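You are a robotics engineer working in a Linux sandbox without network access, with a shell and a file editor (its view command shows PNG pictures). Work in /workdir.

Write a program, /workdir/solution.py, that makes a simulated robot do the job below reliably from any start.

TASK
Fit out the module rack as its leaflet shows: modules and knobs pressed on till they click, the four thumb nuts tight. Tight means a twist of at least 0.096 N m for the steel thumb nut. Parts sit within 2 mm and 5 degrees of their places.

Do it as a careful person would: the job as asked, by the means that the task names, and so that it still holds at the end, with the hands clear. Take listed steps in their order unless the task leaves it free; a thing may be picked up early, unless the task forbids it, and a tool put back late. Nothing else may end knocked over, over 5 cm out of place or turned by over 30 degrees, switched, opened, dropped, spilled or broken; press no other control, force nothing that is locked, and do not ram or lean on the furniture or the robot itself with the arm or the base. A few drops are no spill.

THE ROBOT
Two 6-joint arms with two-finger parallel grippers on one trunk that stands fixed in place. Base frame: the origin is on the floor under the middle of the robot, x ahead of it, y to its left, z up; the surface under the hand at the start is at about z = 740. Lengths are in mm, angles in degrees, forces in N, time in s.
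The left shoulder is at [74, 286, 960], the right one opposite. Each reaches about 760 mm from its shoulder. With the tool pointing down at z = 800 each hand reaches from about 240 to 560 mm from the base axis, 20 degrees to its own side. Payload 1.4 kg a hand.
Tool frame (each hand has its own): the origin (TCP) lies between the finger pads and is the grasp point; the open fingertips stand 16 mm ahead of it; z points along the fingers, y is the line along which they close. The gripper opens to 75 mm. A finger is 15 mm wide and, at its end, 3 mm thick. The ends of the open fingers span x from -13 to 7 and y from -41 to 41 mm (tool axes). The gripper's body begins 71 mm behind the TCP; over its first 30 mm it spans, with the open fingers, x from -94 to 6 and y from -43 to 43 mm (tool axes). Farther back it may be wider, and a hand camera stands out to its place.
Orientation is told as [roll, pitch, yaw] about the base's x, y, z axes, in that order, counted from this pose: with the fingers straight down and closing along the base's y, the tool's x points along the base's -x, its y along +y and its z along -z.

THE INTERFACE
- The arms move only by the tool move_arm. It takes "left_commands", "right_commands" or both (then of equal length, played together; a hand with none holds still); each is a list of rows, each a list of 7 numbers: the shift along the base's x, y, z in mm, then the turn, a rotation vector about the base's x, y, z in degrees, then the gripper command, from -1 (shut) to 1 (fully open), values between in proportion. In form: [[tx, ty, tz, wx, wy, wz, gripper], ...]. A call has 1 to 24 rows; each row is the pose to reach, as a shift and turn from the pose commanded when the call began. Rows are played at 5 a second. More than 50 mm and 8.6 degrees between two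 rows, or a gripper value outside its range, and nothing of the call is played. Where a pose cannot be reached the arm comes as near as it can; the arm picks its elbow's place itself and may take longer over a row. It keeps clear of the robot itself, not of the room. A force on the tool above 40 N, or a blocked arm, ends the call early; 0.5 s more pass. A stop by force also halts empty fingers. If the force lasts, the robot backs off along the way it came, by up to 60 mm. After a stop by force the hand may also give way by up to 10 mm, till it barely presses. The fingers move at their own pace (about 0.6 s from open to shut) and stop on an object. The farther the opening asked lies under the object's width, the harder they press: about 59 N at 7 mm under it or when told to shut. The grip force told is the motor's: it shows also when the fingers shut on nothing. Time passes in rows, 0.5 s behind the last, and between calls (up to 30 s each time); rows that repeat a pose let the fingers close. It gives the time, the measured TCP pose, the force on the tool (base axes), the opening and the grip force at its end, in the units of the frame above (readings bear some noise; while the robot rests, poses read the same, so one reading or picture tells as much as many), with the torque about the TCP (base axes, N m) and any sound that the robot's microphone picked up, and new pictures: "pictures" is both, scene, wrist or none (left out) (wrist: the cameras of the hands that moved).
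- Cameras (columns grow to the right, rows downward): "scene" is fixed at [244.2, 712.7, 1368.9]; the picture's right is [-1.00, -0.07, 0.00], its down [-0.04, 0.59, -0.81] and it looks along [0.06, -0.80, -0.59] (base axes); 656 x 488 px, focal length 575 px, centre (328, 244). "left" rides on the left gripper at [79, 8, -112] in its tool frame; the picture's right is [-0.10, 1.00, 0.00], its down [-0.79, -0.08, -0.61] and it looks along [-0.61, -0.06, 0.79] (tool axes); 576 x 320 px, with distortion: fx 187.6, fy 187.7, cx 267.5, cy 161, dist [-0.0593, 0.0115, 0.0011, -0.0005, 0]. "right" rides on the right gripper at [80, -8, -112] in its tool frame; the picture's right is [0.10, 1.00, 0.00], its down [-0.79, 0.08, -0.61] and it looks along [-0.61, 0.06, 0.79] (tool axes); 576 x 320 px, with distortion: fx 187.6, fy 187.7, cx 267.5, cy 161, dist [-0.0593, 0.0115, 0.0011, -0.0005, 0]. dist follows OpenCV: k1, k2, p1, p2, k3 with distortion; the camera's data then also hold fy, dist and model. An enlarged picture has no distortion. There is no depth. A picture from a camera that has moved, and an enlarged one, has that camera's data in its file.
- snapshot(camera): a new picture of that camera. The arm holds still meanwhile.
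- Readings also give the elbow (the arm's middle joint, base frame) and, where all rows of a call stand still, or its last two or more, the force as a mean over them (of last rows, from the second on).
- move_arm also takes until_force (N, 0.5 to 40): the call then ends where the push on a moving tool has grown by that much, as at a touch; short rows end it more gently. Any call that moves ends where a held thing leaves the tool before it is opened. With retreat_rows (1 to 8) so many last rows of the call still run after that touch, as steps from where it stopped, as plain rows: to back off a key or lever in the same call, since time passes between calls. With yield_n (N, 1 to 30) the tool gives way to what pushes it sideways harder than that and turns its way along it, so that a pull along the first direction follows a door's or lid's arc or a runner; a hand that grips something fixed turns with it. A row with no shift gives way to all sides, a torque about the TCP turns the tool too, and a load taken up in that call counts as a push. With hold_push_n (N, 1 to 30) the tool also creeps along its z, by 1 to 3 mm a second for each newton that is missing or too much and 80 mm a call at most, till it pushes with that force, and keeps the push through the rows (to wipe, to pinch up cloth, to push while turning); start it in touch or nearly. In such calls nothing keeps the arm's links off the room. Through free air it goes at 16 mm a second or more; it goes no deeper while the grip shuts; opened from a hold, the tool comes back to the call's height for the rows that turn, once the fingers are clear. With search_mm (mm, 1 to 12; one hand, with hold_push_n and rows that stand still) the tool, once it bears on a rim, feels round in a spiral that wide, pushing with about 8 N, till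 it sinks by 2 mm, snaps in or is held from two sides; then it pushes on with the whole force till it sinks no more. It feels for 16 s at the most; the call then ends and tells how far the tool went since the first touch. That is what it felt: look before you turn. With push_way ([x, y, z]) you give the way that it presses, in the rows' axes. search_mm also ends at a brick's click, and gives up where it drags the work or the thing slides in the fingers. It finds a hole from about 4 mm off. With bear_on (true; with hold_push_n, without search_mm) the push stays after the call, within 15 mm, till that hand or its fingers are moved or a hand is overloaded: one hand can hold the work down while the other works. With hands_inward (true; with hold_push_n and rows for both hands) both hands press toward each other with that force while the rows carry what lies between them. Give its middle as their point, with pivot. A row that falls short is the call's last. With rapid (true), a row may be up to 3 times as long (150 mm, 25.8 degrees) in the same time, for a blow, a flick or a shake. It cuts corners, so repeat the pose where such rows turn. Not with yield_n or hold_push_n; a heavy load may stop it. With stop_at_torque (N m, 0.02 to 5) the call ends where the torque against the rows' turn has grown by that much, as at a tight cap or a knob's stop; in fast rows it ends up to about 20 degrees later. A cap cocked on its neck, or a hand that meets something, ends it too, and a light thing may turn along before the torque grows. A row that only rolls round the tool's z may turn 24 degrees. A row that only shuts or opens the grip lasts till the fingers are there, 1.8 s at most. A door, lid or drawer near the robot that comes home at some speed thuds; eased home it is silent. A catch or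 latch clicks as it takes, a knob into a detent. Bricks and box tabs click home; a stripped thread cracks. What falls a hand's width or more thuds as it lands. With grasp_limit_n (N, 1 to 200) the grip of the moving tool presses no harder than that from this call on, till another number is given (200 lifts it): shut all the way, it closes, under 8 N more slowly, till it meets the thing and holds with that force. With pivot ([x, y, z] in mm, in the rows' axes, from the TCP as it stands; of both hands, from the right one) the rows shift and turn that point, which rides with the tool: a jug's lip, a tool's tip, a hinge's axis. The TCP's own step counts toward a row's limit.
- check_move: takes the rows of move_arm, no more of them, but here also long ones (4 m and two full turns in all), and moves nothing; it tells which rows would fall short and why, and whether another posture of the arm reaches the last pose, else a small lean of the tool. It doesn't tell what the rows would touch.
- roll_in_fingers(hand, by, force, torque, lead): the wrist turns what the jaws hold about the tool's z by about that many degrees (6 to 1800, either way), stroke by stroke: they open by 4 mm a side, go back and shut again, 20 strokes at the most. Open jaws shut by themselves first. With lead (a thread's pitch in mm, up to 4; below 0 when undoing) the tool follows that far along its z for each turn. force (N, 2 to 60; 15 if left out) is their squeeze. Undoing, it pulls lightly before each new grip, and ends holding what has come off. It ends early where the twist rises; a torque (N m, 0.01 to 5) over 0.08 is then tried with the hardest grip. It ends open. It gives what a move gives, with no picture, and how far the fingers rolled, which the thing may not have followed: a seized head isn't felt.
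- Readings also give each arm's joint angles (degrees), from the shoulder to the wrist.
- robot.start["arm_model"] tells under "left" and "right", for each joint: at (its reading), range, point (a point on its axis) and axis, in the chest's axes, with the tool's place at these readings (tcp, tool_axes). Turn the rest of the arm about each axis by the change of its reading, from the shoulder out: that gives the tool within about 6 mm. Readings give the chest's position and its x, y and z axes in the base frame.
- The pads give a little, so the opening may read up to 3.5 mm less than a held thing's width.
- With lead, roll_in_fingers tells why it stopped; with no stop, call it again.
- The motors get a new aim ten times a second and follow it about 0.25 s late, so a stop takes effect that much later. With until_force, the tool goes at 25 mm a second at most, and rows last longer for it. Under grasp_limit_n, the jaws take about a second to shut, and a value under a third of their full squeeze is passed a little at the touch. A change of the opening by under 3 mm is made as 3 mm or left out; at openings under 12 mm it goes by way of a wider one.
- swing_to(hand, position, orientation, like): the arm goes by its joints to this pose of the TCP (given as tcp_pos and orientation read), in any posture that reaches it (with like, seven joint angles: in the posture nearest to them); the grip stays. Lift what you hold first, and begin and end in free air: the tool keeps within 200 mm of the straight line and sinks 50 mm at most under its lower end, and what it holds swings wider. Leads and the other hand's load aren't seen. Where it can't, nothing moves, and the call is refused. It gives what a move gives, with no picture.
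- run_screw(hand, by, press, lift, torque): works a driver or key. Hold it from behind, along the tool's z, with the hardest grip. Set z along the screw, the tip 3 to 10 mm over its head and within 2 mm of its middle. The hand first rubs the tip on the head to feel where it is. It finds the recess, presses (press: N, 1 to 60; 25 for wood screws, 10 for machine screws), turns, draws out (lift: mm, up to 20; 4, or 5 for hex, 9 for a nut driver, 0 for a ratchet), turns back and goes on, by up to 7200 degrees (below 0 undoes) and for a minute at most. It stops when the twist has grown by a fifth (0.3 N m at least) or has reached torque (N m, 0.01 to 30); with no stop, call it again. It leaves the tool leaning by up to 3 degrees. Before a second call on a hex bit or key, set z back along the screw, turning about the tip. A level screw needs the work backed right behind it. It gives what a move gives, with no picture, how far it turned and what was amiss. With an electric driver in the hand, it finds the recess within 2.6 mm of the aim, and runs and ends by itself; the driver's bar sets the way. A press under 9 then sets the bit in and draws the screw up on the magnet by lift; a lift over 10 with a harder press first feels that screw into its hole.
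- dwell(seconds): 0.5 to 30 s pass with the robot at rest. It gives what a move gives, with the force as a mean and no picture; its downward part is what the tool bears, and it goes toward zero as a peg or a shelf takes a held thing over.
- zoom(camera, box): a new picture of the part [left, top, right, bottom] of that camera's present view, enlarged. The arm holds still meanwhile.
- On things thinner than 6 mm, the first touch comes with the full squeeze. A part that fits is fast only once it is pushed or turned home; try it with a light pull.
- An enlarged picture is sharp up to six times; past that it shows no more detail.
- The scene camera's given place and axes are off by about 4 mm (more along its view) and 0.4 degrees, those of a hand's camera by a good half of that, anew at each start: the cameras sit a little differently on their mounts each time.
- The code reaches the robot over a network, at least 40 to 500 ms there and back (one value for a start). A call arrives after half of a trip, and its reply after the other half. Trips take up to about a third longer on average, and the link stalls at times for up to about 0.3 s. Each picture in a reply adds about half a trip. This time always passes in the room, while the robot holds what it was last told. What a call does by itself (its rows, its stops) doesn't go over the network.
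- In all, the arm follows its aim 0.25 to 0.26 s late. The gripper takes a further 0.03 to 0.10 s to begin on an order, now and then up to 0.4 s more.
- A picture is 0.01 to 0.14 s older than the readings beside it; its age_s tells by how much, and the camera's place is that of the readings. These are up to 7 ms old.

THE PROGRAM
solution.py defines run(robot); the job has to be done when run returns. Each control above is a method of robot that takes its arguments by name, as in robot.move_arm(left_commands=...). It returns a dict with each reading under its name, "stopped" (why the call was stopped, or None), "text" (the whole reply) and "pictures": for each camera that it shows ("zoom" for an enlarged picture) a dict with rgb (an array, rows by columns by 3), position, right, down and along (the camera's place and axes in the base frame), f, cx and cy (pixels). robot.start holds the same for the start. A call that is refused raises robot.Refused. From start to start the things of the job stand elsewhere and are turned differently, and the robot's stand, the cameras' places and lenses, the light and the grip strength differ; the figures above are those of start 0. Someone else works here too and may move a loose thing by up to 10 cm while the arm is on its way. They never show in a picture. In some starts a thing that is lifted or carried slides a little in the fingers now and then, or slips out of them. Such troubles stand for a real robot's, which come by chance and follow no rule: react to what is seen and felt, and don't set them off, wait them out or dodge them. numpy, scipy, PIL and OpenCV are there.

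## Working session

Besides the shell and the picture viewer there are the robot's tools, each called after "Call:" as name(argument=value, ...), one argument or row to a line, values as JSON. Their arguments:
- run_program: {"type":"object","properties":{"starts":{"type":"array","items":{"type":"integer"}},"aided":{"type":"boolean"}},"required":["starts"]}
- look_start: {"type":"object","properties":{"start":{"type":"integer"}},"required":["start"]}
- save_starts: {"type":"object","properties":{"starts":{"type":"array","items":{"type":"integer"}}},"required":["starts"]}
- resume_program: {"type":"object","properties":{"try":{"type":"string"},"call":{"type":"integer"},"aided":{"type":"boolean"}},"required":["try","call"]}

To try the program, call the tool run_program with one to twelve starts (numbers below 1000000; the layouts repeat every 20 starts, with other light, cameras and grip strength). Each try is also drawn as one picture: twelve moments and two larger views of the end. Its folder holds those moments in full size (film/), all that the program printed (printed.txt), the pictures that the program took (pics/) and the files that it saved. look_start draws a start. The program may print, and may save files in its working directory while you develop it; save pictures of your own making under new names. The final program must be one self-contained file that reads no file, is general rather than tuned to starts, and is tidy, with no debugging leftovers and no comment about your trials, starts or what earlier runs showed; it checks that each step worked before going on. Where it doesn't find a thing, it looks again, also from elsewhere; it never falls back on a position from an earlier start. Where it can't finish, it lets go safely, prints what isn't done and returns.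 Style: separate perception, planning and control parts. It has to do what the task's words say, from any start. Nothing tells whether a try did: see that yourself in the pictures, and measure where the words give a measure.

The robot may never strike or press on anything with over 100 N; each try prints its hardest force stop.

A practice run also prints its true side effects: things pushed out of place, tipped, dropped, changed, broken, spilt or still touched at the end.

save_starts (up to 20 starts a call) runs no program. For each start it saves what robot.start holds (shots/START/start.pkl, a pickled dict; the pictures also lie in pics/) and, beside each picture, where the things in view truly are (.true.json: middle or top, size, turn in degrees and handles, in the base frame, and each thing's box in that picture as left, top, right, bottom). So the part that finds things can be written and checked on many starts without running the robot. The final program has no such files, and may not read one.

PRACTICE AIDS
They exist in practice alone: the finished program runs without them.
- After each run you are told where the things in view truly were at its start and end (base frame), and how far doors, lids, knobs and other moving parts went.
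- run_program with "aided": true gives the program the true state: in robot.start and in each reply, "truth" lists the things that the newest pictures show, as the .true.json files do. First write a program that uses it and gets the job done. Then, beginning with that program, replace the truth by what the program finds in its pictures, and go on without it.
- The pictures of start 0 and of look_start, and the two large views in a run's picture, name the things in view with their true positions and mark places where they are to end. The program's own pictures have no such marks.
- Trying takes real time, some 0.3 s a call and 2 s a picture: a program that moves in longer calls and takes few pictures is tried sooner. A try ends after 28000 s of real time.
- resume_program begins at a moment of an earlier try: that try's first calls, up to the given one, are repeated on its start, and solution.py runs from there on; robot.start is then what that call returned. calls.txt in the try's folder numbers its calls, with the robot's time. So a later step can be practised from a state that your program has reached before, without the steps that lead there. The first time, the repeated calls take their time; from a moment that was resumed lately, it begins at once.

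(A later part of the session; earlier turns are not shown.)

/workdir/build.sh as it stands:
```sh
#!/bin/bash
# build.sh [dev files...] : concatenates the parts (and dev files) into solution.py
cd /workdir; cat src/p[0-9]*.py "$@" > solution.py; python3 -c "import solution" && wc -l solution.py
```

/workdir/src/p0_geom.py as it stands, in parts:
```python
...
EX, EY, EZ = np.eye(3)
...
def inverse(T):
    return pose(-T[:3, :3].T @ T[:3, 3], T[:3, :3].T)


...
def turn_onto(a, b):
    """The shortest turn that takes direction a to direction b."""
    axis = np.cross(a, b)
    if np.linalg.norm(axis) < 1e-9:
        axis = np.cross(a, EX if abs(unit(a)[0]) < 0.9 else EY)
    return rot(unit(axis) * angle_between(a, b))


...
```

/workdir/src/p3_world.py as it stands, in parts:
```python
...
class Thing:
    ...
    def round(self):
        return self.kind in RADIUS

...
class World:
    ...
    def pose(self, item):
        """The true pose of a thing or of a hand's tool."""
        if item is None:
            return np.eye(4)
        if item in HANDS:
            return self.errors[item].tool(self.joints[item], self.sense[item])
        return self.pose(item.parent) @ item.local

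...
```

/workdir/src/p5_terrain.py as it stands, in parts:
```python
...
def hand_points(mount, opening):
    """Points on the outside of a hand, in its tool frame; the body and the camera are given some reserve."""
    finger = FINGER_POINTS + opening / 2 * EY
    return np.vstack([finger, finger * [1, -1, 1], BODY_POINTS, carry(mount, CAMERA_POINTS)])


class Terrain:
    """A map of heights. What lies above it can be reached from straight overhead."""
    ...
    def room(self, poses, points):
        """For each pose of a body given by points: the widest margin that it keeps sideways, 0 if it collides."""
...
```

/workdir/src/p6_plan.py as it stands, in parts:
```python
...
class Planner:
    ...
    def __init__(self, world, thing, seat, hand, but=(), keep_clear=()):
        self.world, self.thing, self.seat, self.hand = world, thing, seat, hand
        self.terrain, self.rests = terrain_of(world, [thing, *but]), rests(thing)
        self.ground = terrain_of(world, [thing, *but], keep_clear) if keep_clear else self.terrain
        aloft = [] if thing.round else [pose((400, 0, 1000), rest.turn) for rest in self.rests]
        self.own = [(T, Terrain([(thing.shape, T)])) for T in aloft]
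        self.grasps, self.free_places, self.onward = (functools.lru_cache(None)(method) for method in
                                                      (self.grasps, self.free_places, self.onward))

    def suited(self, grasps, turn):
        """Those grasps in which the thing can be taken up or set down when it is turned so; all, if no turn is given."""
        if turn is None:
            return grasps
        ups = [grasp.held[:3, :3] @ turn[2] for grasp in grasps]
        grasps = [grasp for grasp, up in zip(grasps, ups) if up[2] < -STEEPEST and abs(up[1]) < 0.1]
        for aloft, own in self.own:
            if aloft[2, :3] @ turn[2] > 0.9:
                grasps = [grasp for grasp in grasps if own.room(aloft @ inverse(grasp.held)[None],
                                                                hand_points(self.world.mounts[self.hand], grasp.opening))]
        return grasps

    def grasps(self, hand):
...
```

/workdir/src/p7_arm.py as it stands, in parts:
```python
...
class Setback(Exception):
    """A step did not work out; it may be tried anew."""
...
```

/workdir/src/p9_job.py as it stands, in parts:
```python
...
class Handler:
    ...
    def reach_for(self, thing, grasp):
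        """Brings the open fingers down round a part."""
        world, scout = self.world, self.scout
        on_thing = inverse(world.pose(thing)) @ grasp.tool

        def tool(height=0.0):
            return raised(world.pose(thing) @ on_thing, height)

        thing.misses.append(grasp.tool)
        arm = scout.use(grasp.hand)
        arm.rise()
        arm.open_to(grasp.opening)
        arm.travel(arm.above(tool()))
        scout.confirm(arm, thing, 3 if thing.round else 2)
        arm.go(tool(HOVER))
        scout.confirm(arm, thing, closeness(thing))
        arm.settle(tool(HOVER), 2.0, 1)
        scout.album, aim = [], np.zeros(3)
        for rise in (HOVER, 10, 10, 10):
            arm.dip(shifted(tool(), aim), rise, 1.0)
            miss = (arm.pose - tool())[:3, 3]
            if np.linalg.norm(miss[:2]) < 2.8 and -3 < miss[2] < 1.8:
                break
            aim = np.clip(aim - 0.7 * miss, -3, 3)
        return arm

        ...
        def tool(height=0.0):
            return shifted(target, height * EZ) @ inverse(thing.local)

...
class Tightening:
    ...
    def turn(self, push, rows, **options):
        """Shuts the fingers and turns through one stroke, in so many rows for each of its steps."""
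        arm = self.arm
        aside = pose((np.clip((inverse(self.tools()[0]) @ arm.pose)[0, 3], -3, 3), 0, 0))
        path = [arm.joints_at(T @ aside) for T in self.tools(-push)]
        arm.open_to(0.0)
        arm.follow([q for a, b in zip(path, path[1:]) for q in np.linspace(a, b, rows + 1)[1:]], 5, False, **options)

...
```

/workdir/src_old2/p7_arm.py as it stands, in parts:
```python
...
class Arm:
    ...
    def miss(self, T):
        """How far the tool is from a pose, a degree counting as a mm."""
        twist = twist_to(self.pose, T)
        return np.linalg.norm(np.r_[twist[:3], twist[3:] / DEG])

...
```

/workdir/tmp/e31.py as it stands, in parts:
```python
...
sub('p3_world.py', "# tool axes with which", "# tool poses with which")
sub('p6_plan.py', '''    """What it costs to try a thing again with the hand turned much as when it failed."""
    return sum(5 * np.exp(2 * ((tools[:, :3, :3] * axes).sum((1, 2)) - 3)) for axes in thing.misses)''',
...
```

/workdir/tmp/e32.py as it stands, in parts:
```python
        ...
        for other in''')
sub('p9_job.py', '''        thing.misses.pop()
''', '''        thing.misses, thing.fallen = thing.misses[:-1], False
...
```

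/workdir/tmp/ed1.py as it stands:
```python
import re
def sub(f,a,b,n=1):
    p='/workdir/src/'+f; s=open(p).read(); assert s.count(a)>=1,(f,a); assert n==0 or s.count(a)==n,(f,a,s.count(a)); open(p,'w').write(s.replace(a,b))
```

```bash
cd /workdir && for s in 203 206 211 217; do echo == $s; grep "DROPPED\|REFOUND\|leaning\|PRINT\|SNATCH\|REFUTED" runs/031_start$s/trace.txt | awk '/DROPPED/{p=1} p' | grep -v "Not done" | cut -c1-100; done; awk -F'[][]' '$2>=124 && $2<=150' runs/031_start203/trace.txt | grep -v "verdict\|  see \|NOPLAN" | cut -c1-150;  awk -F'[][]' '$2>=216 && $2<=235' runs/031_start206/trace.txt | grep -v "verdict\|  see \|NOPLAN" | cut -c1-150
```

```text
== 203
[108] DROPPED red module [-147.5 -260.8  107.7]
[115]     leaning 0.73 [-148. -241.   23.] [ 0.  -0.9 -0.3]
[117]     leaning 0.69 [-149. -241.   24.] [ 0.  -0.9 -0.3]
[121]     leaning 0.66 [-149. -241.   25.] [ 0.  -0.9 -0.3]
[121] REFOUND red module [-148.6 -240.8   24.8] [ 0.  -0.9 -0.3] 0.81
[135] PRINT Setback the right arm stopped: stopped in row 1 (right hand): the force on the tool pass
[139]     leaning 0.72 [-148. -242.   24.] [ 0.  -0.9 -0.3]
[139] REFOUND red module [-148.2 -242.2   24.3] [ 0.  -0.9 -0.3] 0.87
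[149] PRINT Setback the right arm stopped: stopped in row 1 (right hand): the force on the tool pass
[151] REFOUND red module [-148.  -242.6   24.3] [ 0.  -0.9 -0.3] 0.87
[151]  SNATCH red module 12.64 right cost 0.14 w48/72 yaw0 tilt7 roll-14
[170] REFOUND red module [ -37.1 -271.7   18.9] [ 0. -1.  0.] 0.89
[186] DROPPED blue module [-12.4 -51.  125.3]
[188]     leaning 0.61 [  12. -172.   35.] [ 0.  -0.1  1. ]
[193]     leaning 0.48 [-18. -14.  89.] [-0.4 -0.8  0.4]
[195]     leaning 0.67 [-13. -15.  87.] [-0.2 -0.9  0.5]
[195] REFOUND blue module [-12.9 -14.9  86.9] [-0.2 -0.8  0.5] 0.82
[195]  SNATCH blue module right cost 2.23 w48/72 yaw3 tilt27 roll25
[219] REFOUND blue module [-137.6  -66.7   19.5] [ 0. -1.  0.] 0.88
[231] DROPPED yellow module [ -86.1 -171.   123.2]
[233]     leaning 0.70 [ -37. -273.   19.] [ 0. -1.  0.]
[236]     leaning 0.59 [-137.  -67.   20.] [ 0. -1.  0.]
[240]     leaning 0.63 [ -91. -145.   40.] [ 0.  -0.6  0.8]
[242]     leaning 0.72 [ -90. -145.   40.] [ 0.  -0.6  0.8]
[242] REFOUND yellow module [ -90.4 -144.8   39.7] [ 0.  -0.6  0.8] 0.87
[261] REFOUND yellow module [  24.6 -169.9   36.2] [-0.  0.  1.] 0.92
[277] DROPPED green module [-74.5 -93.5 106.2]
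[286]     leaning 0.71 [ -63. -132.   57.] [ 0.7 -0.6  0.4]
[288]     leaning 0.68 [ -63. -132.   57.] [ 0.7 -0.7  0.4]
[288] REFOUND green module [ -63.2 -132.3   57. ] [ 0.7 -0.7  0.4] 0.83
[288]  SNATCH green module right cost 1.53 w46/68 yaw38 tilt-1 roll-12
[307] PRINT Setback the right arm stopped: row 1 (row 1: the arm can't take that pose from this post
[322]     leaning 0.67 [-34. 220.  18.] [-0. -1.  0.]
[324]     leaning 0.70 [-35. 221.  19.] [ 0. -1.  0.]
[324] REFOUND green module [-34.5 220.6  19.3] [ 0. -1.  0.] 0.84
== 206
[93] DROPPED red module [-106.5  -66.7  106.3]
[97]     leaning 0.61 [  10. -171.   36.] [-0.  -0.1  1. ]
[101]     leaning 0.74 [-118.  -90.   36.] [ 0.2 -0.9  0.2]
[105]  examined yellow small knob REFUTED [-110.  -119.9    8.5]
[105] REFOUND red module [-117.6  -90.7   35.9] [ 0.2 -0.9  0.2] 0.89
[105]  SNATCH red module right cost 1.14 w48/72 yaw-43 tilt34 roll12
[133] REFOUND red module [-112.  -238.1   19.6] [ 0. -1.  0.] 0.89
[148] DROPPED blue module [-60.1 -49.2 110.6]
[162]     leaning 0.46 [-54. -80. 144.] [-0.5  0.1  0.9]
[164]     leaning 0.76 [-59. -52.  94.] [ 0.1 -1.   0.2]
[164] REFOUND blue module [-58.8 -51.7  94.3] [ 0.1 -1.   0.2] 0.91
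[184]     leaning 0.70 [-125.   40.   37.] [0. 0. 1.]
[184] REFOUND blue module [-125.7   40.5   36.3] [-0.  0.  1.] 0.85
[199] DROPPED yellow module [-164.5   87.2  123.6]
[206]     leaning 0.66 [-103.  270.   19.] [ 0. -1.  0.]
[208]     leaning 0.68 [-103.  270.   19.] [ 0. -1.  0.]
[210]     leaning 0.65 [-103.  270.   19.] [ 0. -1.  0.]
[214]     leaning 0.58 [-192.  182.   20.] [ 0.1 -0.9 -0.4]
[216]     leaning 0.71 [-195.  184.   24.] [ 0.  -0.9 -0.3]
[219]     leaning 0.67 [-195.  185.   24.] [ 0.  -0.9 -0.4]
[219] REFOUND yellow module [-195.4  184.6   24.4] [ 0.  -0.9 -0.3] 0.82
[226] PRINT Setback the left arm stopped: stopped in row 2 (left hand): the force on the tool passed
[228] REFOUND yellow module [-195.1  184.    23.9] [ 0.  -0.9 -0.3] 0.82
[234] PRINT Setback the left arm stopped: stopped in row 2 (left hand): the force on the tool passed
[236] REFOUND yellow module [-193.8  181.9   23.6] [ 0.  -0.9 -0.3] 0.82
[236]  SNATCH yellow module 12.61 left cost 0.43 w48/72 yaw19 tilt1 roll-15
[255]     leaning 0.68 [ 16. 193.  20.] [ 0. -1.  0.]
[257]     leaning 0.69 [ 16. 193.  20.] [ 0. -1.  0.]
[260]     leaning 0.68 [ 16. 193.  20.] [ 0. -1.  0.]
[260] REFOUND yellow module [ 15.6 193.   19.5] [ 0. -1.  0.] 0.75
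[271] DROPPED green module [-63.2  45.4 108.4]
[274]     leaning 0.70 [-126.   40.   37.] [-0.  0.  1.]
[285]     leaning 0.74 [-80.  38.  86.] [-0.1 -0.7  0.7]
[287]     leaning 0.76 [-80.  38.  87.] [-0.2 -0.7  0.7]
[287] REFOUND green module [-80.2  38.3  86.5] [-0.1 -0.7  0.7] 0.91
[287]  SNATCH green module left cost 1.85 w40/60 yaw-81 tilt24 roll-17
[295] PRINT Setback the left arm stopped: stopped in row 3 (left hand): the held thing left the tool
[312]     leaning 0.69 [-83. 180.  20.] [ 0. -1.  0.]
[312] REFOUND green module [-83.3 179.6  19.8] [ 0. -1.  0.] 0.84
== 211
[82] DROPPED red module [-162.1  187.5  128.7]
[91] REFOUND red module [-167.2  244.4   19.5] [ 0. -1.  0.] 0.85
[102] PRINT Setback the left arm stopped: stopped in row 6 (left hand): the held thing left the tool
[109]     leaning 0.68 [ 57. 258.  20.] [-0. -1.  0.]
[111]     leaning 0.68 [ 58. 258.  19.] [-0. -1.  0.]
[131] DROPPED yellow module [-143.3  -82.8  170.5]
[135]     leaning 0.68 [-136.  -88.   31.] [ 0.2 -1.  -0.1]
[137]     leaning 0.71 [-137.  -88.   31.] [ 0.2 -1.  -0.1]
[143] REFOUND yellow module [-137.   -88.3   31.8] [ 0.2 -1.  -0.1] 0.84
[165] REFOUND yellow module [ -20.2 -179.7   19.6] [-0. -1.  0.] 0.84
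[181] DROPPED green module [ 50.8 259.2  94. ]
[191] REFOUND green module [ 51.3 259.3  19.3] [ 0. -1.  0.] 0.90
== 217
[82] DROPPED red module [-143.    11.   104.3]
[87]     leaning 0.77 [-141.   20.   30.] [ 0.2 -1.   0.1]
[89]     leaning 0.76 [-141.   20.   30.] [ 0.2 -1.   0.1]
[89]  examined thumb nut REFUTED [-149.1    1.4    6.1]
[89] REFOUND red module [-141.3   20.1   30.1] [ 0.2 -1.   0.1] 0.91
[89]  SNATCH red module left cost 0.39 w47/72 yaw-95 tilt44 roll9
[112]     leaning 0.74 [-132.   46.   24.] [ 0.  -1.  -0.3]
[115]     leaning 0.70 [-132.   46.   24.] [ 0.  -1.  -0.3]
[115] REFOUND red module [-132.2   45.7   24. ] [ 0.  -0.9 -0.3] 0.85
[115]  SNATCH red module left cost 0.13 w48/72 yaw-61 tilt50 roll-8
[134] REFOUND red module [-123.7 -205.7   19.6] [ 0. -1.  0.] 0.90
[148] DROPPED blue module [  7.9  29.8 125.3]
[158]     leaning 0.54 [ -3. -14.  85.] [ 0.  -1.   0.1]
[160]     leaning 0.76 [ -1. -12.  82.] [-0.  1.  0.]
[160] REFOUND blue module [ -1.1 -12.1  82.4] [-0.  1.  0.] 0.91
[181] REFOUND blue module [-186.5   68.7   36.1] [0. 0. 1.] 0.96
[194] DROPPED yellow module [-156.7  -74.8  127.8]
[196]     leaning 0.68 [-124. -205.   20.] [-0. -1.  0.]
[210]     leaning 0.64 [-147.   -0.   33.] [-0.  -1.  -0.1]
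[212]     leaning 0.64 [-147.   -0.   33.] [-0.  -1.  -0.1]
[214]     leaning 0.70 [-146.   -0.   33.] [-0.  -1.  -0.1]
[214] REFOUND yellow module [-146.4   -0.2   32.7] [-0.  -1.  -0.1] 0.85
[237] REFOUND yellow module [-158.6  262.9   35.8] [-0. -0.  1.] 0.93
[252] DROPPED green module [ -2.6  73.1 125.3]
[261]     leaning 0.73 [ 1. 27. 82.] [-0.  1.  0.]
[263]     leaning 0.74 [ 1. 27. 82.] [0. 1. 0.]
[265]     leaning 0.78 [ 1. 27. 82.] [-0.  1.  0.]
[265] REFOUND green module [ 0.8 26.6 81.8] [-0.  1.  0.] 0.93
[289] REFOUND green module [  34.4 -227.6   36.5] [-0.  0.  1.] 0.95
[127]    go [ 3.  -0.1  9.  -0.7 -0.5  0.2]
[129]    go [ 1.9  0.5  8.7 -0.6 -0.3  0.2]
[130]    dip [ 1.  -2.2 33.1 -2.  -0.8  1.1] F[-3.3  6.1 30.4] Mz -0.09 op 20.8
[131]    dip [ 0.3 -4.8 35.2 -3.1 -1.   1.4] F[-1.4  6.  31. ] Mz -0.03 op 20.8
[132]    dip [ 0.1 -5.6 35.7 -3.9 -0.9  1.7] F[-2.   8.1 29.3] Mz -0.03 op 20.8
[133]    dip [ 0.3 -5.4 35.2 -3.8 -1.   1.9] F[-2.   6.1 29.2] Mz -0.12 op 20.5
[134]    fingers F[-4.5  7.1 29.6] Mz 0.07 op 0.0 moved [-6.9 -0.4 -0.1]
[135]     ! {'stopped': 'stopped in row 1 (right hand): the force on the tool passed its limit at 40 N (the readings are from after the stop); the com
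[135] PRINT Setback the right arm stopped: stopped in row 1 (right hand): the force on the tool passed its limit at 40 N (the readings are from after 
[139]     leaning 0.72 [-148. -242.   24.] [ 0.  -0.9 -0.3]
[139]  examined red module [-148.2 -242.2   24.3] a110 0.87
[139] REFOUND red module [-148.2 -242.2   24.3] [ 0.  -0.9 -0.3] 0.87
[139]  PLAN red module via cost 26.8/7.6 right w8/21 yaw92 tilt-20 roll-0 -> [  -7. -239.   18.] a88 yaw-90 tilt2 roll-0 cpu 1
[139]  PLAN red module via cost 26.0/7.6 right w8/21 yaw92 tilt-20 roll-0 -> [  17. -236.   18.] a88 yaw-85 tilt2 roll-0 cpu 1
[142]    go [-0.7 -0.2  8.6 -0.6 -0.2  0.3]
[144]    go [-1.8  0.4  8.5 -0.7 -0.1  0.4]
[145]    dip [-2.8 -3.  32.2 -2.8  0.5  0.5] F[-3.5  7.8 30.8] Mz -0.04 op 21.1
[146]    dip [-4.6 -5.  34.6 -3.8  0.8  0.8] F[-4.3  7.8 31.7] Mz -0.03 op 21.1
[147]    dip [-5.6 -6.  34.8 -4.2  0.5  1. ] F[-4.2  7.3 30.5] Mz -0.06 op 21.1
[148]    dip [-5.6 -6.  35.  -4.5  0.6  1.1] F[-4.1  7.6 30.1] Mz -0.04 op 21.1
[149]     ! {'stopped': 'stopped in row 1 (right hand): the force on the tool passed its limit at 40 N (the readings are from after the stop); the com
[149] PRINT Setback the right arm stopped: stopped in row 1 (right hand): the force on the tool passed its limit at 40 N (the readings are from after 
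[216]     leaning 0.71 [-195.  184.   24.] [ 0.  -0.9 -0.3]
[219]     leaning 0.67 [-195.  185.   24.] [ 0.  -0.9 -0.4]
[219]  examined yellow module [-195.4  184.6   24.4] a110 0.82
[219] REFOUND yellow module [-195.4  184.6   24.4] [ 0.  -0.9 -0.3] 0.82
[219]  PLAN yellow module via cost 21.4/2.7 left w8/21 yaw107 tilt-20 roll-0 -> [ 38. 132.  18.] a88 yaw87 tilt2 roll-0 cpu 1
[219]  PLAN yellow module via cost 21.1/2.7 left w8/21 yaw107 tilt-20 roll-0 -> [ 11. 134.  18.] a88 yaw93 tilt2 roll-0 cpu 1
[223]    go [-2.6 -1.9  8.  -1.9  0.5  0.2]
[225]    go [-3.5 -1.9  6.9 -2.4  0.9  0.3]
[226]     ! {'stopped': 'stopped in row 2 (left hand): the force on the tool passed its limit at 49 N (the readings are from after the stop); the comm
[226] PRINT Setback the left arm stopped: stopped in row 2 (left hand): the force on the tool passed its limit at 49 N (the readings are from after th
[228] REFOUND yellow module [-195.1  184.    23.9] [ 0.  -0.9 -0.3] 0.82
[228]  PLAN yellow module via cost 26.2/7.7 left w8/21 yaw107 tilt-20 roll-0 -> [ 23. 139.  18.] a88 yaw87 tilt2 roll-0 cpu 1
[228]  PLAN yellow module via cost 26.2/7.7 left w8/21 yaw107 tilt-20 roll-0 -> [ 25. 148.  18.] a88 yaw99 tilt2 roll-0 cpu 1
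[231]    go [-3.4 -2.4  7.4 -1.2  0.7 -0.1]
[233]    go [-3.8 -2.1  7.  -1.9  0.8  0.2]
[234]     ! {'stopped': 'stopped in row 2 (left hand): the force on the tool passed its limit at 46 N (the readings are from after the stop); the comm
[234] PRINT Setback the left arm stopped: stopped in row 2 (left hand): the force on the tool passed its limit at 46 N (the readings are from after th
```

```bash
cd /workdir/tmp && cat > e33.py <<'EOF'
from ed1 import sub
sub('p6_plan.py','''        aloft = [] if thing.round else [pose((400, 0, 1000), rest.turn) for rest in self.rests]
        self.own = [(T, Terrain([(thing.shape, T)])) for T in aloft]
        self.grasps, self.free_places, self.onward = (functools.lru_cache(None)(method) for method in
                                                      (self.grasps, self.free_places, self.onward))
''','''        self.alone, self.grasps, self.free_places, self.onward = (
            functools.lru_cache(None)(method) for method in (self.alone, self.grasps, self.free_places, self.onward))

    def alone(self, *up):
        """A pose in free air in which the given direction of the thing points up, and the terrain of the thing alone."""
        T = pose((400, 0, 1000), turn_onto(np.array(up), EZ))
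        return T, Terrain([(self.thing.shape, T)])
''')
sub('p6_plan.py','''        for aloft, own in self.own:
            if aloft[2, :3] @ turn[2] > 0.9:
                grasps = [grasp for grasp in grasps if own.room(aloft @ inverse(grasp.held)[None],
                                                                hand_points(self.world.mounts[self.hand], grasp.opening))]
        return grasps
''','''        if self.thing.round:
            return grasps
        (T, own), mount = self.alone(*turn[2].round(3)), self.world.mounts[self.hand]
        return [grasp for grasp in grasps if own.room(T @ inverse(grasp.held)[None], hand_points(mount, grasp.opening))]
''')
sub('p9_job.py','''            miss = (arm.pose - tool())[:3, 3]
''','''            miss = (arm.pose - tool())[:3, 3]
            if miss[2] > 15:
                thing.sure = False
                raise Setback(f"something keeps the fingers from the {thing}")
''')
EOF
python3 e33.py && cd .. && ./build.sh tmp/dev.py && export OPENBLAS_NUM_THREADS=1 && (timeout 550 python3 tmp/pl.py 0 0 13 > tmp/pl0.txt 2>&1; cut -c1-170 tmp/pl0.txt | grep -i "module\|none\|snatch\|error\|small" | head -40)
```

```text
2935 solution.py
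    red module[ 383 -290  770]: r21/3(t2 r-0 w8+13>t2 @447,-271a88) r12/3(t43 r0 w8+13>t-45 @444,-283a0) r2/0(t15 r0 w26+13>t15)
    green module[455 242 770]: l16/3(t35 r0 w8+13>t-52 @392,239a0) l5/0(t22 r0 w26+13>t22)
    green small knob[170 267 748]: SNATCH1.4/15.8 l4/1(t-27 r-0 w16+12>t-27 @338,177a90) l10/2(t-30 r0 w16+16>t40 @305,110a20) r2/1(t7 r0 w16+16>t7)
    red module[ 521 -225  786]: r10/2(t45 r0 w26+13>t45)
    yellow module[ 543 -127  770]: r16/5(t-35 r-0 w8+13>t52 @545,-178a0) r5/0(t30 r0 w26+13>t30)
    green module[619 301 770]: l18/4(t47 r0 w8+13>t-38 @554,246a0) l7/1(t38 r0 w26+13>t38)
    thumb nut[627 -15 749]: SNATCH8.6/None r11/9(t37 r29 w20+12>t37 @360,124a90) l15/6(t-18 r-14 w18+9>t55 @359,32a20) r2/1(t15 r-0 w18+16>t15)
    blue small knob[265 -48 748]: l19/1(t-7 r0 w16+16>t-8 @328,25a90) l12/2(t45 r0 w16+16>t-25 @342,41a20) l4/0(t30 r-0 w16+16>t30)
    green small knob[397 361 748]: l19/1(t-7 r0 w16+16>t-8 @442,301a90) l12/1(t-30 r0 w16+16>t40 @353,80a20) r5/1(t30 r0 w16+16>t30)
```

Call:
run_program(
  starts=[220,233,130,112,221,223,224,225,226,228],
)

```text
start 220: the program ran to its end; ended at 2185 s after 940 calls; force stops 0; side effects: none; picture: runs/032_start220/film.png
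truly, at the start (base frame, mm): red module middle [383.0, -290.0, 770.0], turned -109.0 degrees; large red knob middle [284.0, -206.0, 758.0], turned -75.0 degrees; small red knob middle [214.0, 119.0, 758.0], turned 132.0 degrees; steel thumb nut middle [256.0, 156.0, 756.0], turned -63.0 degrees; blue module middle [421.0, 140.0, 786.0], turned -90.0 degrees; large blue knob middle [297.0, 147.0, 758.0], turned 65.0 degrees; small blue knob middle [283.0, -324.0, 758.0], turned 140.0 degrees; steel thumb nut middle [253.0, 78.0, 756.0], turned -112.0 degrees; yellow module middle [421.0, -200.0, 786.0], turned -90.0 degrees; large yellow knob middle [288.0, -104.0, 758.0], turned 164.0 degrees; small yellow knob middle [291.0, -27.0, 758.0], turned -56.0 degrees; steel thumb nut middle [235.0, -85.0, 756.0], turned -152.0 degrees; green module middle [455.0, 242.0, 770.0], turned -28.0 degrees; large green knob middle [282.0, -271.0, 758.0], turned 132.0 degrees; small green knob middle [170.0, 267.0, 748.0], turned 85.0 degrees; steel thumb nut middle [226.0, -209.0, 756.0], turned 110.0 degrees
truly, at the end (base frame, mm): red module middle [411.0, 33.0, 799.0], turned -90.0 degrees; large red knob middle [385.0, 33.0, 826.0], turned -48.0 degrees; small red knob middle [457.0, 33.0, 826.0], turned -92.0 degrees; steel thumb nut middle [351.0, 33.0, 822.0], turned 71.0 degrees; blue module middle [411.0, -9.0, 799.0], turned -90.0 degrees; large blue knob middle [385.0, -9.0, 826.0], turned 4.0 degrees; small blue knob middle [457.0, -9.0, 826.0], turned 102.0 degrees; steel thumb nut middle [351.0, -9.0, 822.0], turned -19.0 degrees; yellow module middle [411.0, -51.0, 799.0], turned -90.0 degrees; large yellow knob middle [385.0, -51.0, 826.0], turned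 34.0 degrees; small yellow knob middle [457.0, -51.0, 826.0], turned 90.0 degrees; steel thumb nut middle [351.0, -51.0, 822.0], turned -144.0 degrees; green module middle [411.0, -93.0, 799.0], turned -90.0 degrees; large green knob middle [385.0, -93.0, 826.0], turned 177.0 degrees; small green knob middle [457.0, -93.0, 826.0], turned -98.0 degrees; steel thumb nut middle [351.0, -93.0, 822.0], turned 44.0 degrees
[865] Setback: the green small knob is not as it was last seen.
[878] Setback: the green small knob is not as it was last seen.
[940] The rack is fitted out.

start 233: the program ran to its end; ended at 1880 s after 713 calls; force stops 0; side effects: none; picture: runs/032_start233/film.png
truly, at the start (base frame, mm): red module middle [521.0, -225.0, 786.0], turned -90.0 degrees; large red knob middle [406.0, 195.0, 758.0], turned -139.0 degrees; small red knob middle [408.0, 6.0, 758.0], turned -84.0 degrees; steel thumb nut middle [358.0, -1.0, 756.0], turned -5.0 degrees; blue module middle [521.0, 190.0, 786.0], turned -90.0 degrees; large blue knob middle [372.0, -107.0, 758.0], turned -127.0 degrees; small blue knob middle [265.0, -48.0, 748.0], turned -95.0 degrees; steel thumb nut middle [353.0, 131.0, 756.0], turned -26.0 degrees; yellow module middle [543.0, -127.0, 770.0], turned 92.0 degrees; large yellow knob middle [406.0, -154.0, 758.0], turned -108.0 degrees; small yellow knob middle [402.0, 85.0, 758.0], turned -63.0 degrees; steel thumb nut middle [627.0, -15.0, 749.0], turned 89.0 degrees; green module middle [619.0, 301.0, 770.0], turned -11.0 degrees; large green knob middle [408.0, -208.0, 758.0], turned -124.0 degrees; small green knob middle [397.0, 361.0, 748.0], turned 180.0 degrees; steel thumb nut middle [358.0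, 183.0, 756.0], turned 59.0 degrees
truly, at the end (base frame, mm): red module middle [511.0, 83.0, 799.0], turned -90.0 degrees; large red knob middle [406.0, 195.0, 758.0], turned -139.0 degrees; small red knob middle [408.0, 6.0, 758.0], turned -84.0 degrees; steel thumb nut middle [451.0, -1.0, 822.0], turned -60.0 degrees; blue module middle [511.0, 41.0, 799.0], turned -90.0 degrees; large blue knob middle [372.0, -107.0, 758.0], turned -127.0 degrees; small blue knob middle [265.0, -48.0, 748.0], turned -95.0 degrees; steel thumb nut middle [451.0, 41.0, 822.0], turned -84.0 degrees; yellow module middle [511.0, -1.0, 799.0], turned -90.0 degrees; large yellow knob middle [406.0, -154.0, 758.0], turned -108.0 degrees; small yellow knob middle [402.0, 85.0, 758.0], turned -63.0 degrees; steel thumb nut middle [653.0, -6.0, 746.0], turned 85.0 degrees; green module middle [511.0, -43.0, 799.0], turned -90.0 degrees; large green knob middle [408.0, -208.0, 758.0], turned -124.0 degrees; small green knob middle [397.0, 361.0, 748.0], turned 180.0 degrees; steel thumb nut middle [451.0, 83.0, 822.0], turned -120.0 degrees
[573] Setback: the thumb nut is not as it was last seen.
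[577] Setback: the thumb nut is not as it was last seen.
[588] Setback: the right arm stopped: stopped in row 11 (right hand): the held thing left the tool; the commanded pose is now the measured one.
[614] Setback: no hand can bring the thumb nut to its place.
[639] Setback: no hand can bring the thumb nut to its place.
[646] Setback: no hand can bring the thumb nut to its place.
[653] Setback: no hand can bring the thumb nut to its place.
[660] Setback: no hand can bring the thumb nut to its place.
[667] Setback: no hand can bring the thumb nut to its place.
[674] Setback: no hand can bring the thumb nut to its place.
[683] Setback: no hand can bring the thumb nut to its place.
[692] Setback: no hand can bring the thumb nut to its place.
[699] Setback: no hand can bring the thumb nut to its place.
[706] Setback: no hand can bring the thumb nut to its place.
[713] Setback: no hand can bring the thumb nut to its place.
ABORT

start 130: the program ran to its end; ended at 2452 s after 1041 calls; force stops 0; side effects: none; picture: runs/032_start130/film.png
truly, at the start (base frame, mm): red module middle [571.0, -275.0, 786.0], turned -90.0 degrees; large red knob middle [375.0, 129.0, 758.0], turned -85.0 degrees; small red knob middle [454.0, 151.0, 758.0], turned 30.0 degrees; steel thumb nut middle [389.0, 81.0, 756.0], turned -147.0 degrees; blue module middle [571.0, 140.0, 786.0], turned -90.0 degrees; large blue knob middle [461.0, 106.0, 758.0], turned -139.0 degrees; small blue knob middle [310.0, -63.0, 748.0], turned 90.0 degrees; steel thumb nut middle [427.0, -29.0, 756.0], turned -102.0 degrees; yellow module middle [571.0, -200.0, 786.0], turned -90.0 degrees; large yellow knob middle [427.0, 18.0, 758.0], turned 66.0 degrees; small yellow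 knob middle [437.0, -74.0, 758.0], turned -120.0 degrees; steel thumb nut middle [520.0, 94.0, 756.0], turned -164.0 degrees; green module middle [502.0, 236.0, 770.0], turned 92.0 degrees; large green knob middle [311.0, -279.0, 751.0], turned -85.0 degrees; small green knob middle [356.0, 286.0, 758.0], turned -115.0 degrees; steel thumb nut middle [448.0, -188.0, 756.0], turned 78.0 degrees
truly, at the end (base frame, mm): red module middle [561.0, 34.0, 799.0], turned -90.0 degrees; large red knob middle [535.0, 34.0, 826.0], turned -11.0 degrees; small red knob middle [607.0, 34.0, 826.0], turned 85.0 degrees; steel thumb nut middle [501.0, -8.0, 822.0], turned -143.0 degrees; blue module middle [561.0, -8.0, 799.0], turned -90.0 degrees; large blue knob middle [535.0, -8.0, 826.0], turned -71.0 degrees; small blue knob middle [607.0, -8.0, 826.0], turned 118.0 degrees; steel thumb nut middle [501.0, -50.0, 822.0], turned -85.0 degrees; yellow module middle [561.0, -50.0, 799.0], turned -90.0 degrees; large yellow knob middle [535.0, -50.0, 826.0], turned 11.0 degrees; small yellow knob middle [607.0, -51.0, 826.0], turned -177.0 degrees; steel thumb nut middle [501.0, 34.0, 822.0], turned -74.0 degrees; green module middle [561.0, -92.0, 799.0], turned -90.0 degrees; large green knob middle [535.0, -92.0, 826.0], turned -66.0 degrees; small green knob middle [607.0, -93.0, 826.0], turned -125.0 degrees; steel thumb nut middle [501.0, -92.0, 822.0], turned 32.0 degrees
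[158] Setback: the green module is not as it was last seen.
[912] Setback: the blue small knob has shifted in the fingers.
[1041] The rack is fitted out.

start 112: the program ran to its end; ended at 4504 s after 1656 calls; force stops 0; side effects: none; picture: runs/032_start112/film.png
truly, at the start (base frame, mm): red module middle [601.0, -302.0, 770.0], turned 74.0 degrees; large red knob middle [310.0, -28.0, 758.0], turned -177.0 degrees; small red knob middle [403.0, 15.0, 758.0], turned 175.0 degrees; steel thumb nut middle [351.0, -10.0, 756.0], turned 160.0 degrees; blue module middle [521.0, 140.0, 786.0], turned -90.0 degrees; large blue knob middle [350.0, 105.0, 758.0], turned 137.0 degrees; small blue knob middle [452.0, -296.0, 758.0], turned 149.0 degrees; steel thumb nut middle [614.0, 47.0, 756.0], turned -123.0 degrees; yellow module middle [538.0, -167.0, 770.0], turned -83.0 degrees; large yellow knob middle [615.0, -51.0, 758.0], turned 16.0 degrees; small yellow knob middle [314.0, 59.0, 758.0], turned -62.0 degrees; steel thumb nut middle [380.0, -226.0, 756.0], turned -97.0 degrees; green module middle [525.0, 250.0, 770.0], turned 151.0 degrees; large green knob middle [399.0, -268.0, 758.0], turned 125.0 degrees; small green knob middle [374.0, 184.0, 758.0], turned -103.0 degrees; steel thumb nut middle [427.0, 108.0, 756.0], turned 6.0 degrees
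truly, at the end (base frame, mm): red module middle [511.0, 33.0, 799.0], turned -90.0 degrees; large red knob middle [310.0, -28.0, 758.0], turned -177.0 degrees; small red knob middle [403.0, 15.0, 758.0], turned 175.0 degrees; steel thumb nut middle [451.0, -9.0, 822.0], turned -100.0 degrees; blue module middle [511.0, -9.0, 799.0], turned -90.0 degrees; large blue knob middle [350.0, 105.0, 758.0], turned 137.0 degrees; small blue knob middle [452.0, -296.0, 758.0], turned 149.0 degrees; steel thumb nut middle [738.0, -318.0, 750.0], turned -85.0 degrees; yellow module middle [511.0, -51.0, 799.0], turned -90.0 degrees; large yellow knob middle [615.0, -51.0, 758.0], turned 16.0 degrees; small yellow knob middle [314.0, 59.0, 758.0], turned -62.0 degrees; steel thumb nut middle [451.0, -51.0, 822.0], turned -76.0 degrees; green module middle [511.0, -93.0, 799.0], turned -90.0 degrees; large green knob middle [399.0, -268.0, 758.0], turned 125.0 degrees; small green knob middle [374.0, 184.0, 758.0], turned -103.0 degrees; steel thumb nut middle [451.0, 33.0, 822.0], turned 57.0 degrees
[282] Setback: the right arm stopped: stopped in row 9 (right hand): the held thing left the tool; the commanded pose is now the measured one.
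[423] Setback: the left arm stopped: stopped in row 10 (left hand): the held thing left the tool; the commanded pose is now the measured one.
[727] Setback: the thumb nut is not to be seen.
[838] Setback: the thumb nut is not to be seen.
[937] Setback: the thumb nut is not to be seen.
[1044] Setback: the thumb nut is not to be seen.
[1149] Setback: the thumb nut is not to be seen.
[1260] Setback: the thumb nut is not to be seen.
[1378] Setback: the thumb nut is not to be seen.
[1503] Setback: the thumb nut is not to be seen.
[1620] Setback: the thumb nut is not to be seen.
ABORT

start 221: the program ran to its end; ended at 1952 s after 905 calls; force stops 0; side effects: none; picture: runs/032_start221/film.png
truly, at the start (base frame, mm): red module middle [471.0, -225.0, 786.0], turned -90.0 degrees; large red knob middle [356.0, -131.0, 758.0], turned 89.0 degrees; small red knob middle [311.0, -109.0, 758.0], turned 4.0 degrees; steel thumb nut middle [261.0, -27.0, 756.0], turned 92.0 degrees; blue module middle [471.0, 190.0, 786.0], turned -90.0 degrees; large blue knob middle [283.0, 202.0, 758.0], turned -172.0 degrees; small blue knob middle [342.0, -205.0, 758.0], turned 13.0 degrees; steel thumb nut middle [420.0, 143.0, 756.0], turned -105.0 degrees; yellow module middle [471.0, -150.0, 786.0], turned -90.0 degrees; large yellow knob middle [308.0, -17.0, 758.0], turned 152.0 degrees; small yellow knob middle [419.0, -102.0, 758.0], turned -37.0 degrees; steel thumb nut middle [358.0, -25.0, 756.0], turned -121.0 degrees; green module middle [471.0, 265.0, 786.0], turned -90.0 degrees; large green knob middle [224.0, -141.0, 753.0], turned -50.0 degrees; small green knob middle [388.0, 335.0, 758.0], turned 6.0 degrees; steel thumb nut middle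 [324.0, -168.0, 756.0], turned -155.0 degrees
truly, at the end (base frame, mm): red module middle [461.0, 83.0, 799.0], turned -90.0 degrees; large red knob middle [435.0, 83.0, 826.0], turned -177.0 degrees; small red knob middle [507.0, 83.0, 826.0], turned 32.0 degrees; steel thumb nut middle [401.0, 41.0, 822.0], turned -165.0 degrees; blue module middle [461.0, 41.0, 799.0], turned -90.0 degrees; small blue knob middle [507.0, 41.0, 826.0], turned 31.0 degrees; steel thumb nut middle [401.0, -43.0, 822.0], turned -40.0 degrees; yellow module middle [461.0, -1.0, 799.0], turned -90.0 degrees; large yellow knob middle [435.0, -1.0, 826.0], turned 102.0 degrees; small yellow knob middle [507.0, -1.0, 826.0], turned -85.0 degrees; steel thumb nut middle [401.0, 83.0, 822.0], turned 28.0 degrees; green module middle [461.0, -43.0, 799.0], turned -90.0 degrees; large green knob middle [435.0, -43.0, 826.0], turned -75.0 degrees; small green knob middle [507.0, -43.0, 826.0], turned -16.0 degrees; steel thumb nut middle [401.0, -1.0, 822.0], turned 55.0 degrees; tape tray middle [304.0, 475.0, 765.0], turned -90.0 degrees
[905] The rack is fitted out.

start 223: the program ran to its end; ended at 87 s after 44 calls; force stops 0; side effects: none; picture: runs/032_start223/film.png
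truly, at the start (base frame, mm): red module middle [473.0, -200.0, 770.0], turned -91.0 degrees; large red knob middle [303.0, 123.0, 758.0], turned -69.0 degrees; small red knob middle [231.0, 204.0, 758.0], turned -97.0 degrees; steel thumb nut middle [513.0, 160.0, 756.0], turned 35.0 degrees; blue module middle [421.0, 240.0, 786.0], turned -90.0 degrees; large blue knob middle [236.0, 270.0, 758.0], turned 90.0 degrees; small blue knob middle [205.0, -115.0, 758.0], turned 167.0 degrees; steel thumb nut middle [306.0, -112.0, 756.0], turned -105.0 degrees; yellow module middle [421.0, -100.0, 786.0], turned -90.0 degrees; large yellow knob middle [418.0, 196.0, 758.0], turned -93.0 degrees; small yellow knob middle [265.0, 219.0, 758.0], turned 148.0 degrees; steel thumb nut middle [209.0, 1.0, 756.0], turned -99.0 degrees; green module middle [304.0, 323.0, 770.0], turned 5.0 degrees; large green knob middle [279.0, -215.0, 758.0], turned 99.0 degrees; small green knob middle [459.0, 355.0, 758.0], turned -52.0 degrees; steel thumb nut middle [314.0, 77.0, 756.0], turned -78.0 degrees
truly, at the end (base frame, mm): red module middle [473.0, -200.0, 770.0], turned -91.0 degrees; large red knob middle [303.0, 123.0, 758.0], turned -69.0 degrees; small red knob middle [231.0, 204.0, 758.0], turned -97.0 degrees; steel thumb nut middle [513.0, 160.0, 756.0], turned 35.0 degrees; blue module middle [421.0, 240.0, 786.0], turned -90.0 degrees; large blue knob middle [236.0, 270.0, 758.0], turned 90.0 degrees; small blue knob middle [205.0, -115.0, 758.0], turned 167.0 degrees; steel thumb nut middle [306.0, -112.0, 756.0], turned -105.0 degrees; yellow module middle [421.0, -100.0, 786.0], turned -90.0 degrees; large yellow knob middle [418.0, 196.0, 758.0], turned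 -93.0 degrees; small yellow knob middle [265.0, 219.0, 758.0], turned 148.0 degrees; steel thumb nut middle [209.0, 1.0, 756.0], turned -99.0 degrees; green module middle [304.0, 323.0, 770.0], turned 5.0 degrees; large green knob middle [279.0, -215.0, 758.0], turned 99.0 degrees; small green knob middle [459.0, 355.0, 758.0], turned -52.0 degrees; steel thumb nut middle [314.0, 77.0, 756.0], turned -78.0 degrees
[42] Setback: the left arm stopped: row 8 (row 8: the arm would meet the robot's body; short by 4.0 mm and 1.0 degrees).
[44] Not done: module (red), module (blue), module (yellow), module (green), nut (red), nut (blue), nut (yellow), nut (green), large (red), large (blue), large (yellow), large (green), small (red), small (blue), small (yellow), small (green).

start 224: the program ran to its end; ended at 2651 s after 1066 calls; force stops 0; side effects: none; picture: runs/032_start224/film.png
truly, at the start (base frame, mm): red module middle [571.0, -225.0, 786.0], turned -90.0 degrees; large red knob middle [445.0, -172.0, 758.0], turned 114.0 degrees; small red knob middle [430.0, -34.0, 758.0], turned 125.0 degrees; steel thumb nut middle [394.0, 180.0, 756.0], turned -87.0 degrees; blue module middle [571.0, 190.0, 786.0], turned -90.0 degrees; large blue knob middle [384.0, 82.0, 758.0], turned -121.0 degrees; small blue knob middle [320.0, -240.0, 748.0], turned 91.0 degrees; steel thumb nut middle [387.0, 27.0, 756.0], turned 92.0 degrees; yellow module middle [571.0, -150.0, 786.0], turned -90.0 degrees; large yellow knob middle [440.0, 122.0, 758.0], turned 11.0 degrees; small yellow knob middle [453.0, 45.0, 758.0], turned -110.0 degrees; steel thumb nut middle [647.0, -104.0, 756.0], turned -43.0 degrees; green module middle [518.0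, 259.0, 770.0], turned 104.0 degrees; large green knob middle [326.0, -129.0, 753.0], turned 72.0 degrees; small green knob middle [339.0, 139.0, 758.0], turned 25.0 degrees; steel thumb nut middle [588.0, -105.0, 756.0], turned 31.0 degrees
truly, at the end (base frame, mm): red module middle [561.0, 83.0, 799.0], turned -90.0 degrees; large red knob middle [535.0, 83.0, 826.0], turned -159.0 degrees; small red knob middle [607.0, 83.0, 826.0], turned -154.0 degrees; steel thumb nut middle [501.0, 83.0, 822.0], turned -31.0 degrees; blue module middle [561.0, 41.0, 799.0], turned -90.0 degrees; large blue knob middle [535.0, 41.0, 826.0], turned -26.0 degrees; small blue knob middle [607.0, 41.0, 826.0], turned -164.0 degrees; steel thumb nut middle [501.0, 41.0, 822.0], turned 46.0 degrees; yellow module middle [561.0, -1.0, 799.0], turned -90.0 degrees; large yellow knob middle [535.0, -1.0, 826.0], turned -80.0 degrees; small yellow knob middle [607.0, -1.0, 826.0], turned -132.0 degrees; steel thumb nut middle [501.0, -1.0, 822.0], turned -18.0 degrees; green module middle [561.0, -43.0, 799.0], turned -90.0 degrees; large green knob middle [535.0, -43.0, 826.0], turned 113.0 degrees; small green knob middle [607.0, -43.0, 826.0], turned 18.0 degrees; steel thumb nut middle [501.0, -43.0, 822.0], turned 42.0 degrees
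[1066] The rack is fitted out.

start 225: the program ran to its end; ended at 2120 s after 928 calls; force stops 0; side effects: none; picture: runs/032_start225/film.png
truly, at the start (base frame, mm): red module middle [521.0, -225.0, 786.0], turned -90.0 degrees; large red knob middle [404.0, 86.0, 758.0], turned -73.0 degrees; small red knob middle [442.0, 141.0, 758.0], turned 112.0 degrees; steel thumb nut middle [318.0, 150.0, 756.0], turned 23.0 degrees; blue module middle [521.0, 190.0, 786.0], turned -90.0 degrees; large blue knob middle [400.0, 195.0, 758.0], turned -71.0 degrees; small blue knob middle [388.0, -251.0, 758.0], turned -154.0 degrees; steel thumb nut middle [332.0, 19.0, 756.0], turned -167.0 degrees; yellow module middle [521.0, -150.0, 786.0], turned -90.0 degrees; large yellow knob middle [314.0, -27.0, 758.0], turned 30.0 degrees; small yellow knob middle [382.0, -29.0, 758.0], turned 97.0 degrees; steel thumb nut middle [384.0, -77.0, 756.0], turned -105.0 degrees; green module middle [419.0, 276.0, 770.0], turned 98.0 degrees; large green knob middle [321.0, -231.0, 758.0], turned 33.0 degrees; small green knob middle [461.0, 339.0, 758.0], turned -49.0 degrees; steel thumb nut middle [404.0, 16.0, 756.0], turned 42.0 degrees
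truly, at the end (base frame, mm): red module middle [511.0, 84.0, 799.0], turned -90.0 degrees; large red knob middle [485.0, 84.0, 826.0], turned -57.0 degrees; small red knob middle [557.0, 83.0, 826.0], turned 167.0 degrees; steel thumb nut middle [451.0, 84.0, 822.0], turned 115.0 degrees; blue module middle [511.0, 42.0, 799.0], turned -90.0 degrees; large blue knob middle [485.0, 42.0, 826.0], turned 47.0 degrees; small blue knob middle [557.0, 41.0, 826.0], turned -141.0 degrees; steel thumb nut middle [451.0, 42.0, 822.0], turned 140.0 degrees; yellow module middle [511.0, 0.0, 799.0], turned -90.0 degrees; large yellow knob middle [485.0, 0.0, 826.0], turned 71.0 degrees; small yellow knob middle [557.0, -1.0, 826.0], turned 47.0 degrees; steel thumb nut middle [451.0, -42.0, 822.0], turned -154.0 degrees; green module middle [511.0, -42.0, 799.0], turned -90.0 degrees; large green knob middle [485.0, -42.0, 826.0], turned -12.0 degrees; small green knob middle [557.0, -43.0, 826.0], turned -166.0 degrees; steel thumb nut middle [451.0, 0.0, 822.0], turned 38.0 degrees
[928] The rack is fitted out.

start 226: the program ran to its end; ended at 2542 s after 939 calls; force stops 0; side effects: none; picture: runs/032_start226/film.png
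truly, at the start (base frame, mm): red module middle [399.0, -254.0, 770.0], turned -96.0 degrees; large red knob middle [266.0, -3.0, 758.0], turned -103.0 degrees; small red knob middle [359.0, -50.0, 758.0], turned 47.0 degrees; steel thumb nut middle [257.0, 89.0, 756.0], turned -78.0 degrees; blue module middle [469.0, 216.0, 770.0], turned 22.0 degrees; large blue knob middle [277.0, 129.0, 758.0], turned -82.0 degrees; small blue knob middle [248.0, -137.0, 758.0], turned -57.0 degrees; steel thumb nut middle [565.0, -72.0, 756.0], turned -21.0 degrees; yellow module middle [471.0, -150.0, 786.0], turned -90.0 degrees; large yellow knob middle [304.0, 172.0, 758.0], turned -177.0 degrees; small yellow knob middle [351.0, -100.0, 758.0], turned -35.0 degrees; steel thumb nut middle [374.0, -157.0, 756.0], turned -21.0 degrees; green module middle [357.0, 290.0, 770.0], turned -174.0 degrees; large green knob middle [240.0, -206.0, 758.0], turned -175.0 degrees; small green knob middle [559.0, 308.0, 758.0], turned 51.0 degrees; steel thumb nut middle [470.0, -101.0, 756.0], turned 7.0 degrees
truly, at the end (base frame, mm): red module middle [461.0, 83.0, 799.0], turned -90.0 degrees; large red knob middle [435.0, 83.0, 826.0], turned 37.0 degrees; small red knob middle [507.0, 83.0, 826.0], turned 14.0 degrees; steel thumb nut middle [401.0, 83.0, 822.0], turned -45.0 degrees; blue module middle [461.0, 41.0, 799.0], turned -90.0 degrees; large blue knob middle [435.0, 41.0, 826.0], turned -22.0 degrees; small blue knob middle [507.0, 41.0, 826.0], turned -17.0 degrees; steel thumb nut middle [401.0, 41.0, 822.0], turned 58.0 degrees; yellow module middle [461.0, -1.0, 799.0], turned -90.0 degrees; large yellow knob middle [435.0, -1.0, 826.0], turned -63.0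 degrees; small yellow knob middle [507.0, -1.0, 826.0], turned -50.0 degrees; steel thumb nut middle [401.0, -43.0, 822.0], turned 9.0 degrees; green module middle [461.0, -43.0, 799.0], turned -90.0 degrees; large green knob middle [435.0, -43.0, 826.0], turned 109.0 degrees; small green knob middle [507.0, -43.0, 826.0], turned -31.0 degrees; steel thumb nut middle [401.0, -1.0, 822.0], turned 15.0 degrees
[939] The rack is fitted out.

start 228: the program ran to its end; ended at 1912 s after 926 calls; force stops 0; side effects: none; picture: runs/032_start228/film.png
truly, at the start (base frame, mm): red module middle [471.0, -125.0, 786.0], turned -90.0 degrees; large red knob middle [272.0, 99.0, 758.0], turned 11.0 degrees; small red knob middle [261.0, 217.0, 758.0], turned 54.0 degrees; steel thumb nut middle [341.0, 310.0, 756.0], turned 29.0 degrees; blue module middle [471.0, 290.0, 786.0], turned -90.0 degrees; large blue knob middle [279.0, 53.0, 758.0], turned -139.0 degrees; small blue knob middle [245.0, -27.0, 758.0], turned 87.0 degrees; steel thumb nut middle [407.0, 247.0, 756.0], turned 85.0 degrees; yellow module middle [390.0, -53.0, 770.0], turned -92.0 degrees; large yellow knob middle [325.0, 204.0, 758.0], turned 79.0 degrees; small yellow knob middle [273.0, 138.0, 758.0], turned -40.0 degrees; steel thumb nut middle [311.0, 108.0, 756.0], turned 8.0 degrees; green module middle [400.0, 373.0, 770.0], turned -83.0 degrees; small green knob middle [429.0, 448.0, 748.0], turned -167.0 degrees; steel thumb nut middle [524.0, -45.0, 756.0], turned -138.0 degrees; module rack middle [461.0, 120.0, 787.0], turned -90.0 degrees
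truly, at the end (base frame, mm): red module middle [461.0, 183.0, 799.0], turned -90.0 degrees; large red knob middle [435.0, 183.0, 826.0], turned 126.0 degrees; small red knob middle [507.0, 183.0, 826.0], turned 146.0 degrees; steel thumb nut middle [401.0, 183.0, 822.0], turned -76.0 degrees; blue module middle [461.0, 141.0, 799.0], turned -90.0 degrees; large blue knob middle [435.0, 141.0, 826.0], turned -99.0 degrees; small blue knob middle [507.0, 141.0, 826.0], turned 48.0 degrees; steel thumb nut middle [401.0, 141.0, 822.0], turned -28.0 degrees; yellow module middle [461.0, 99.0, 799.0], turned -90.0 degrees; large yellow knob middle [435.0, 99.0, 826.0], turned 98.0 degrees; small yellow knob middle [507.0, 99.0, 826.0], turned 75.0 degrees; steel thumb nut middle [401.0, 99.0, 822.0], turned -55.0 degrees; green module middle [461.0, 57.0, 799.0], turned -90.0 degrees; large green knob middle [435.0, 57.0, 826.0], turned -63.0 degrees; small green knob middle [507.0, 57.0, 826.0], turned 149.0 degrees; steel thumb nut middle [401.0, 57.0, 822.0], turned -78.0 degrees
[82] Setback: the red module is not as it was last seen.
[926] The rack is fitted out.
```

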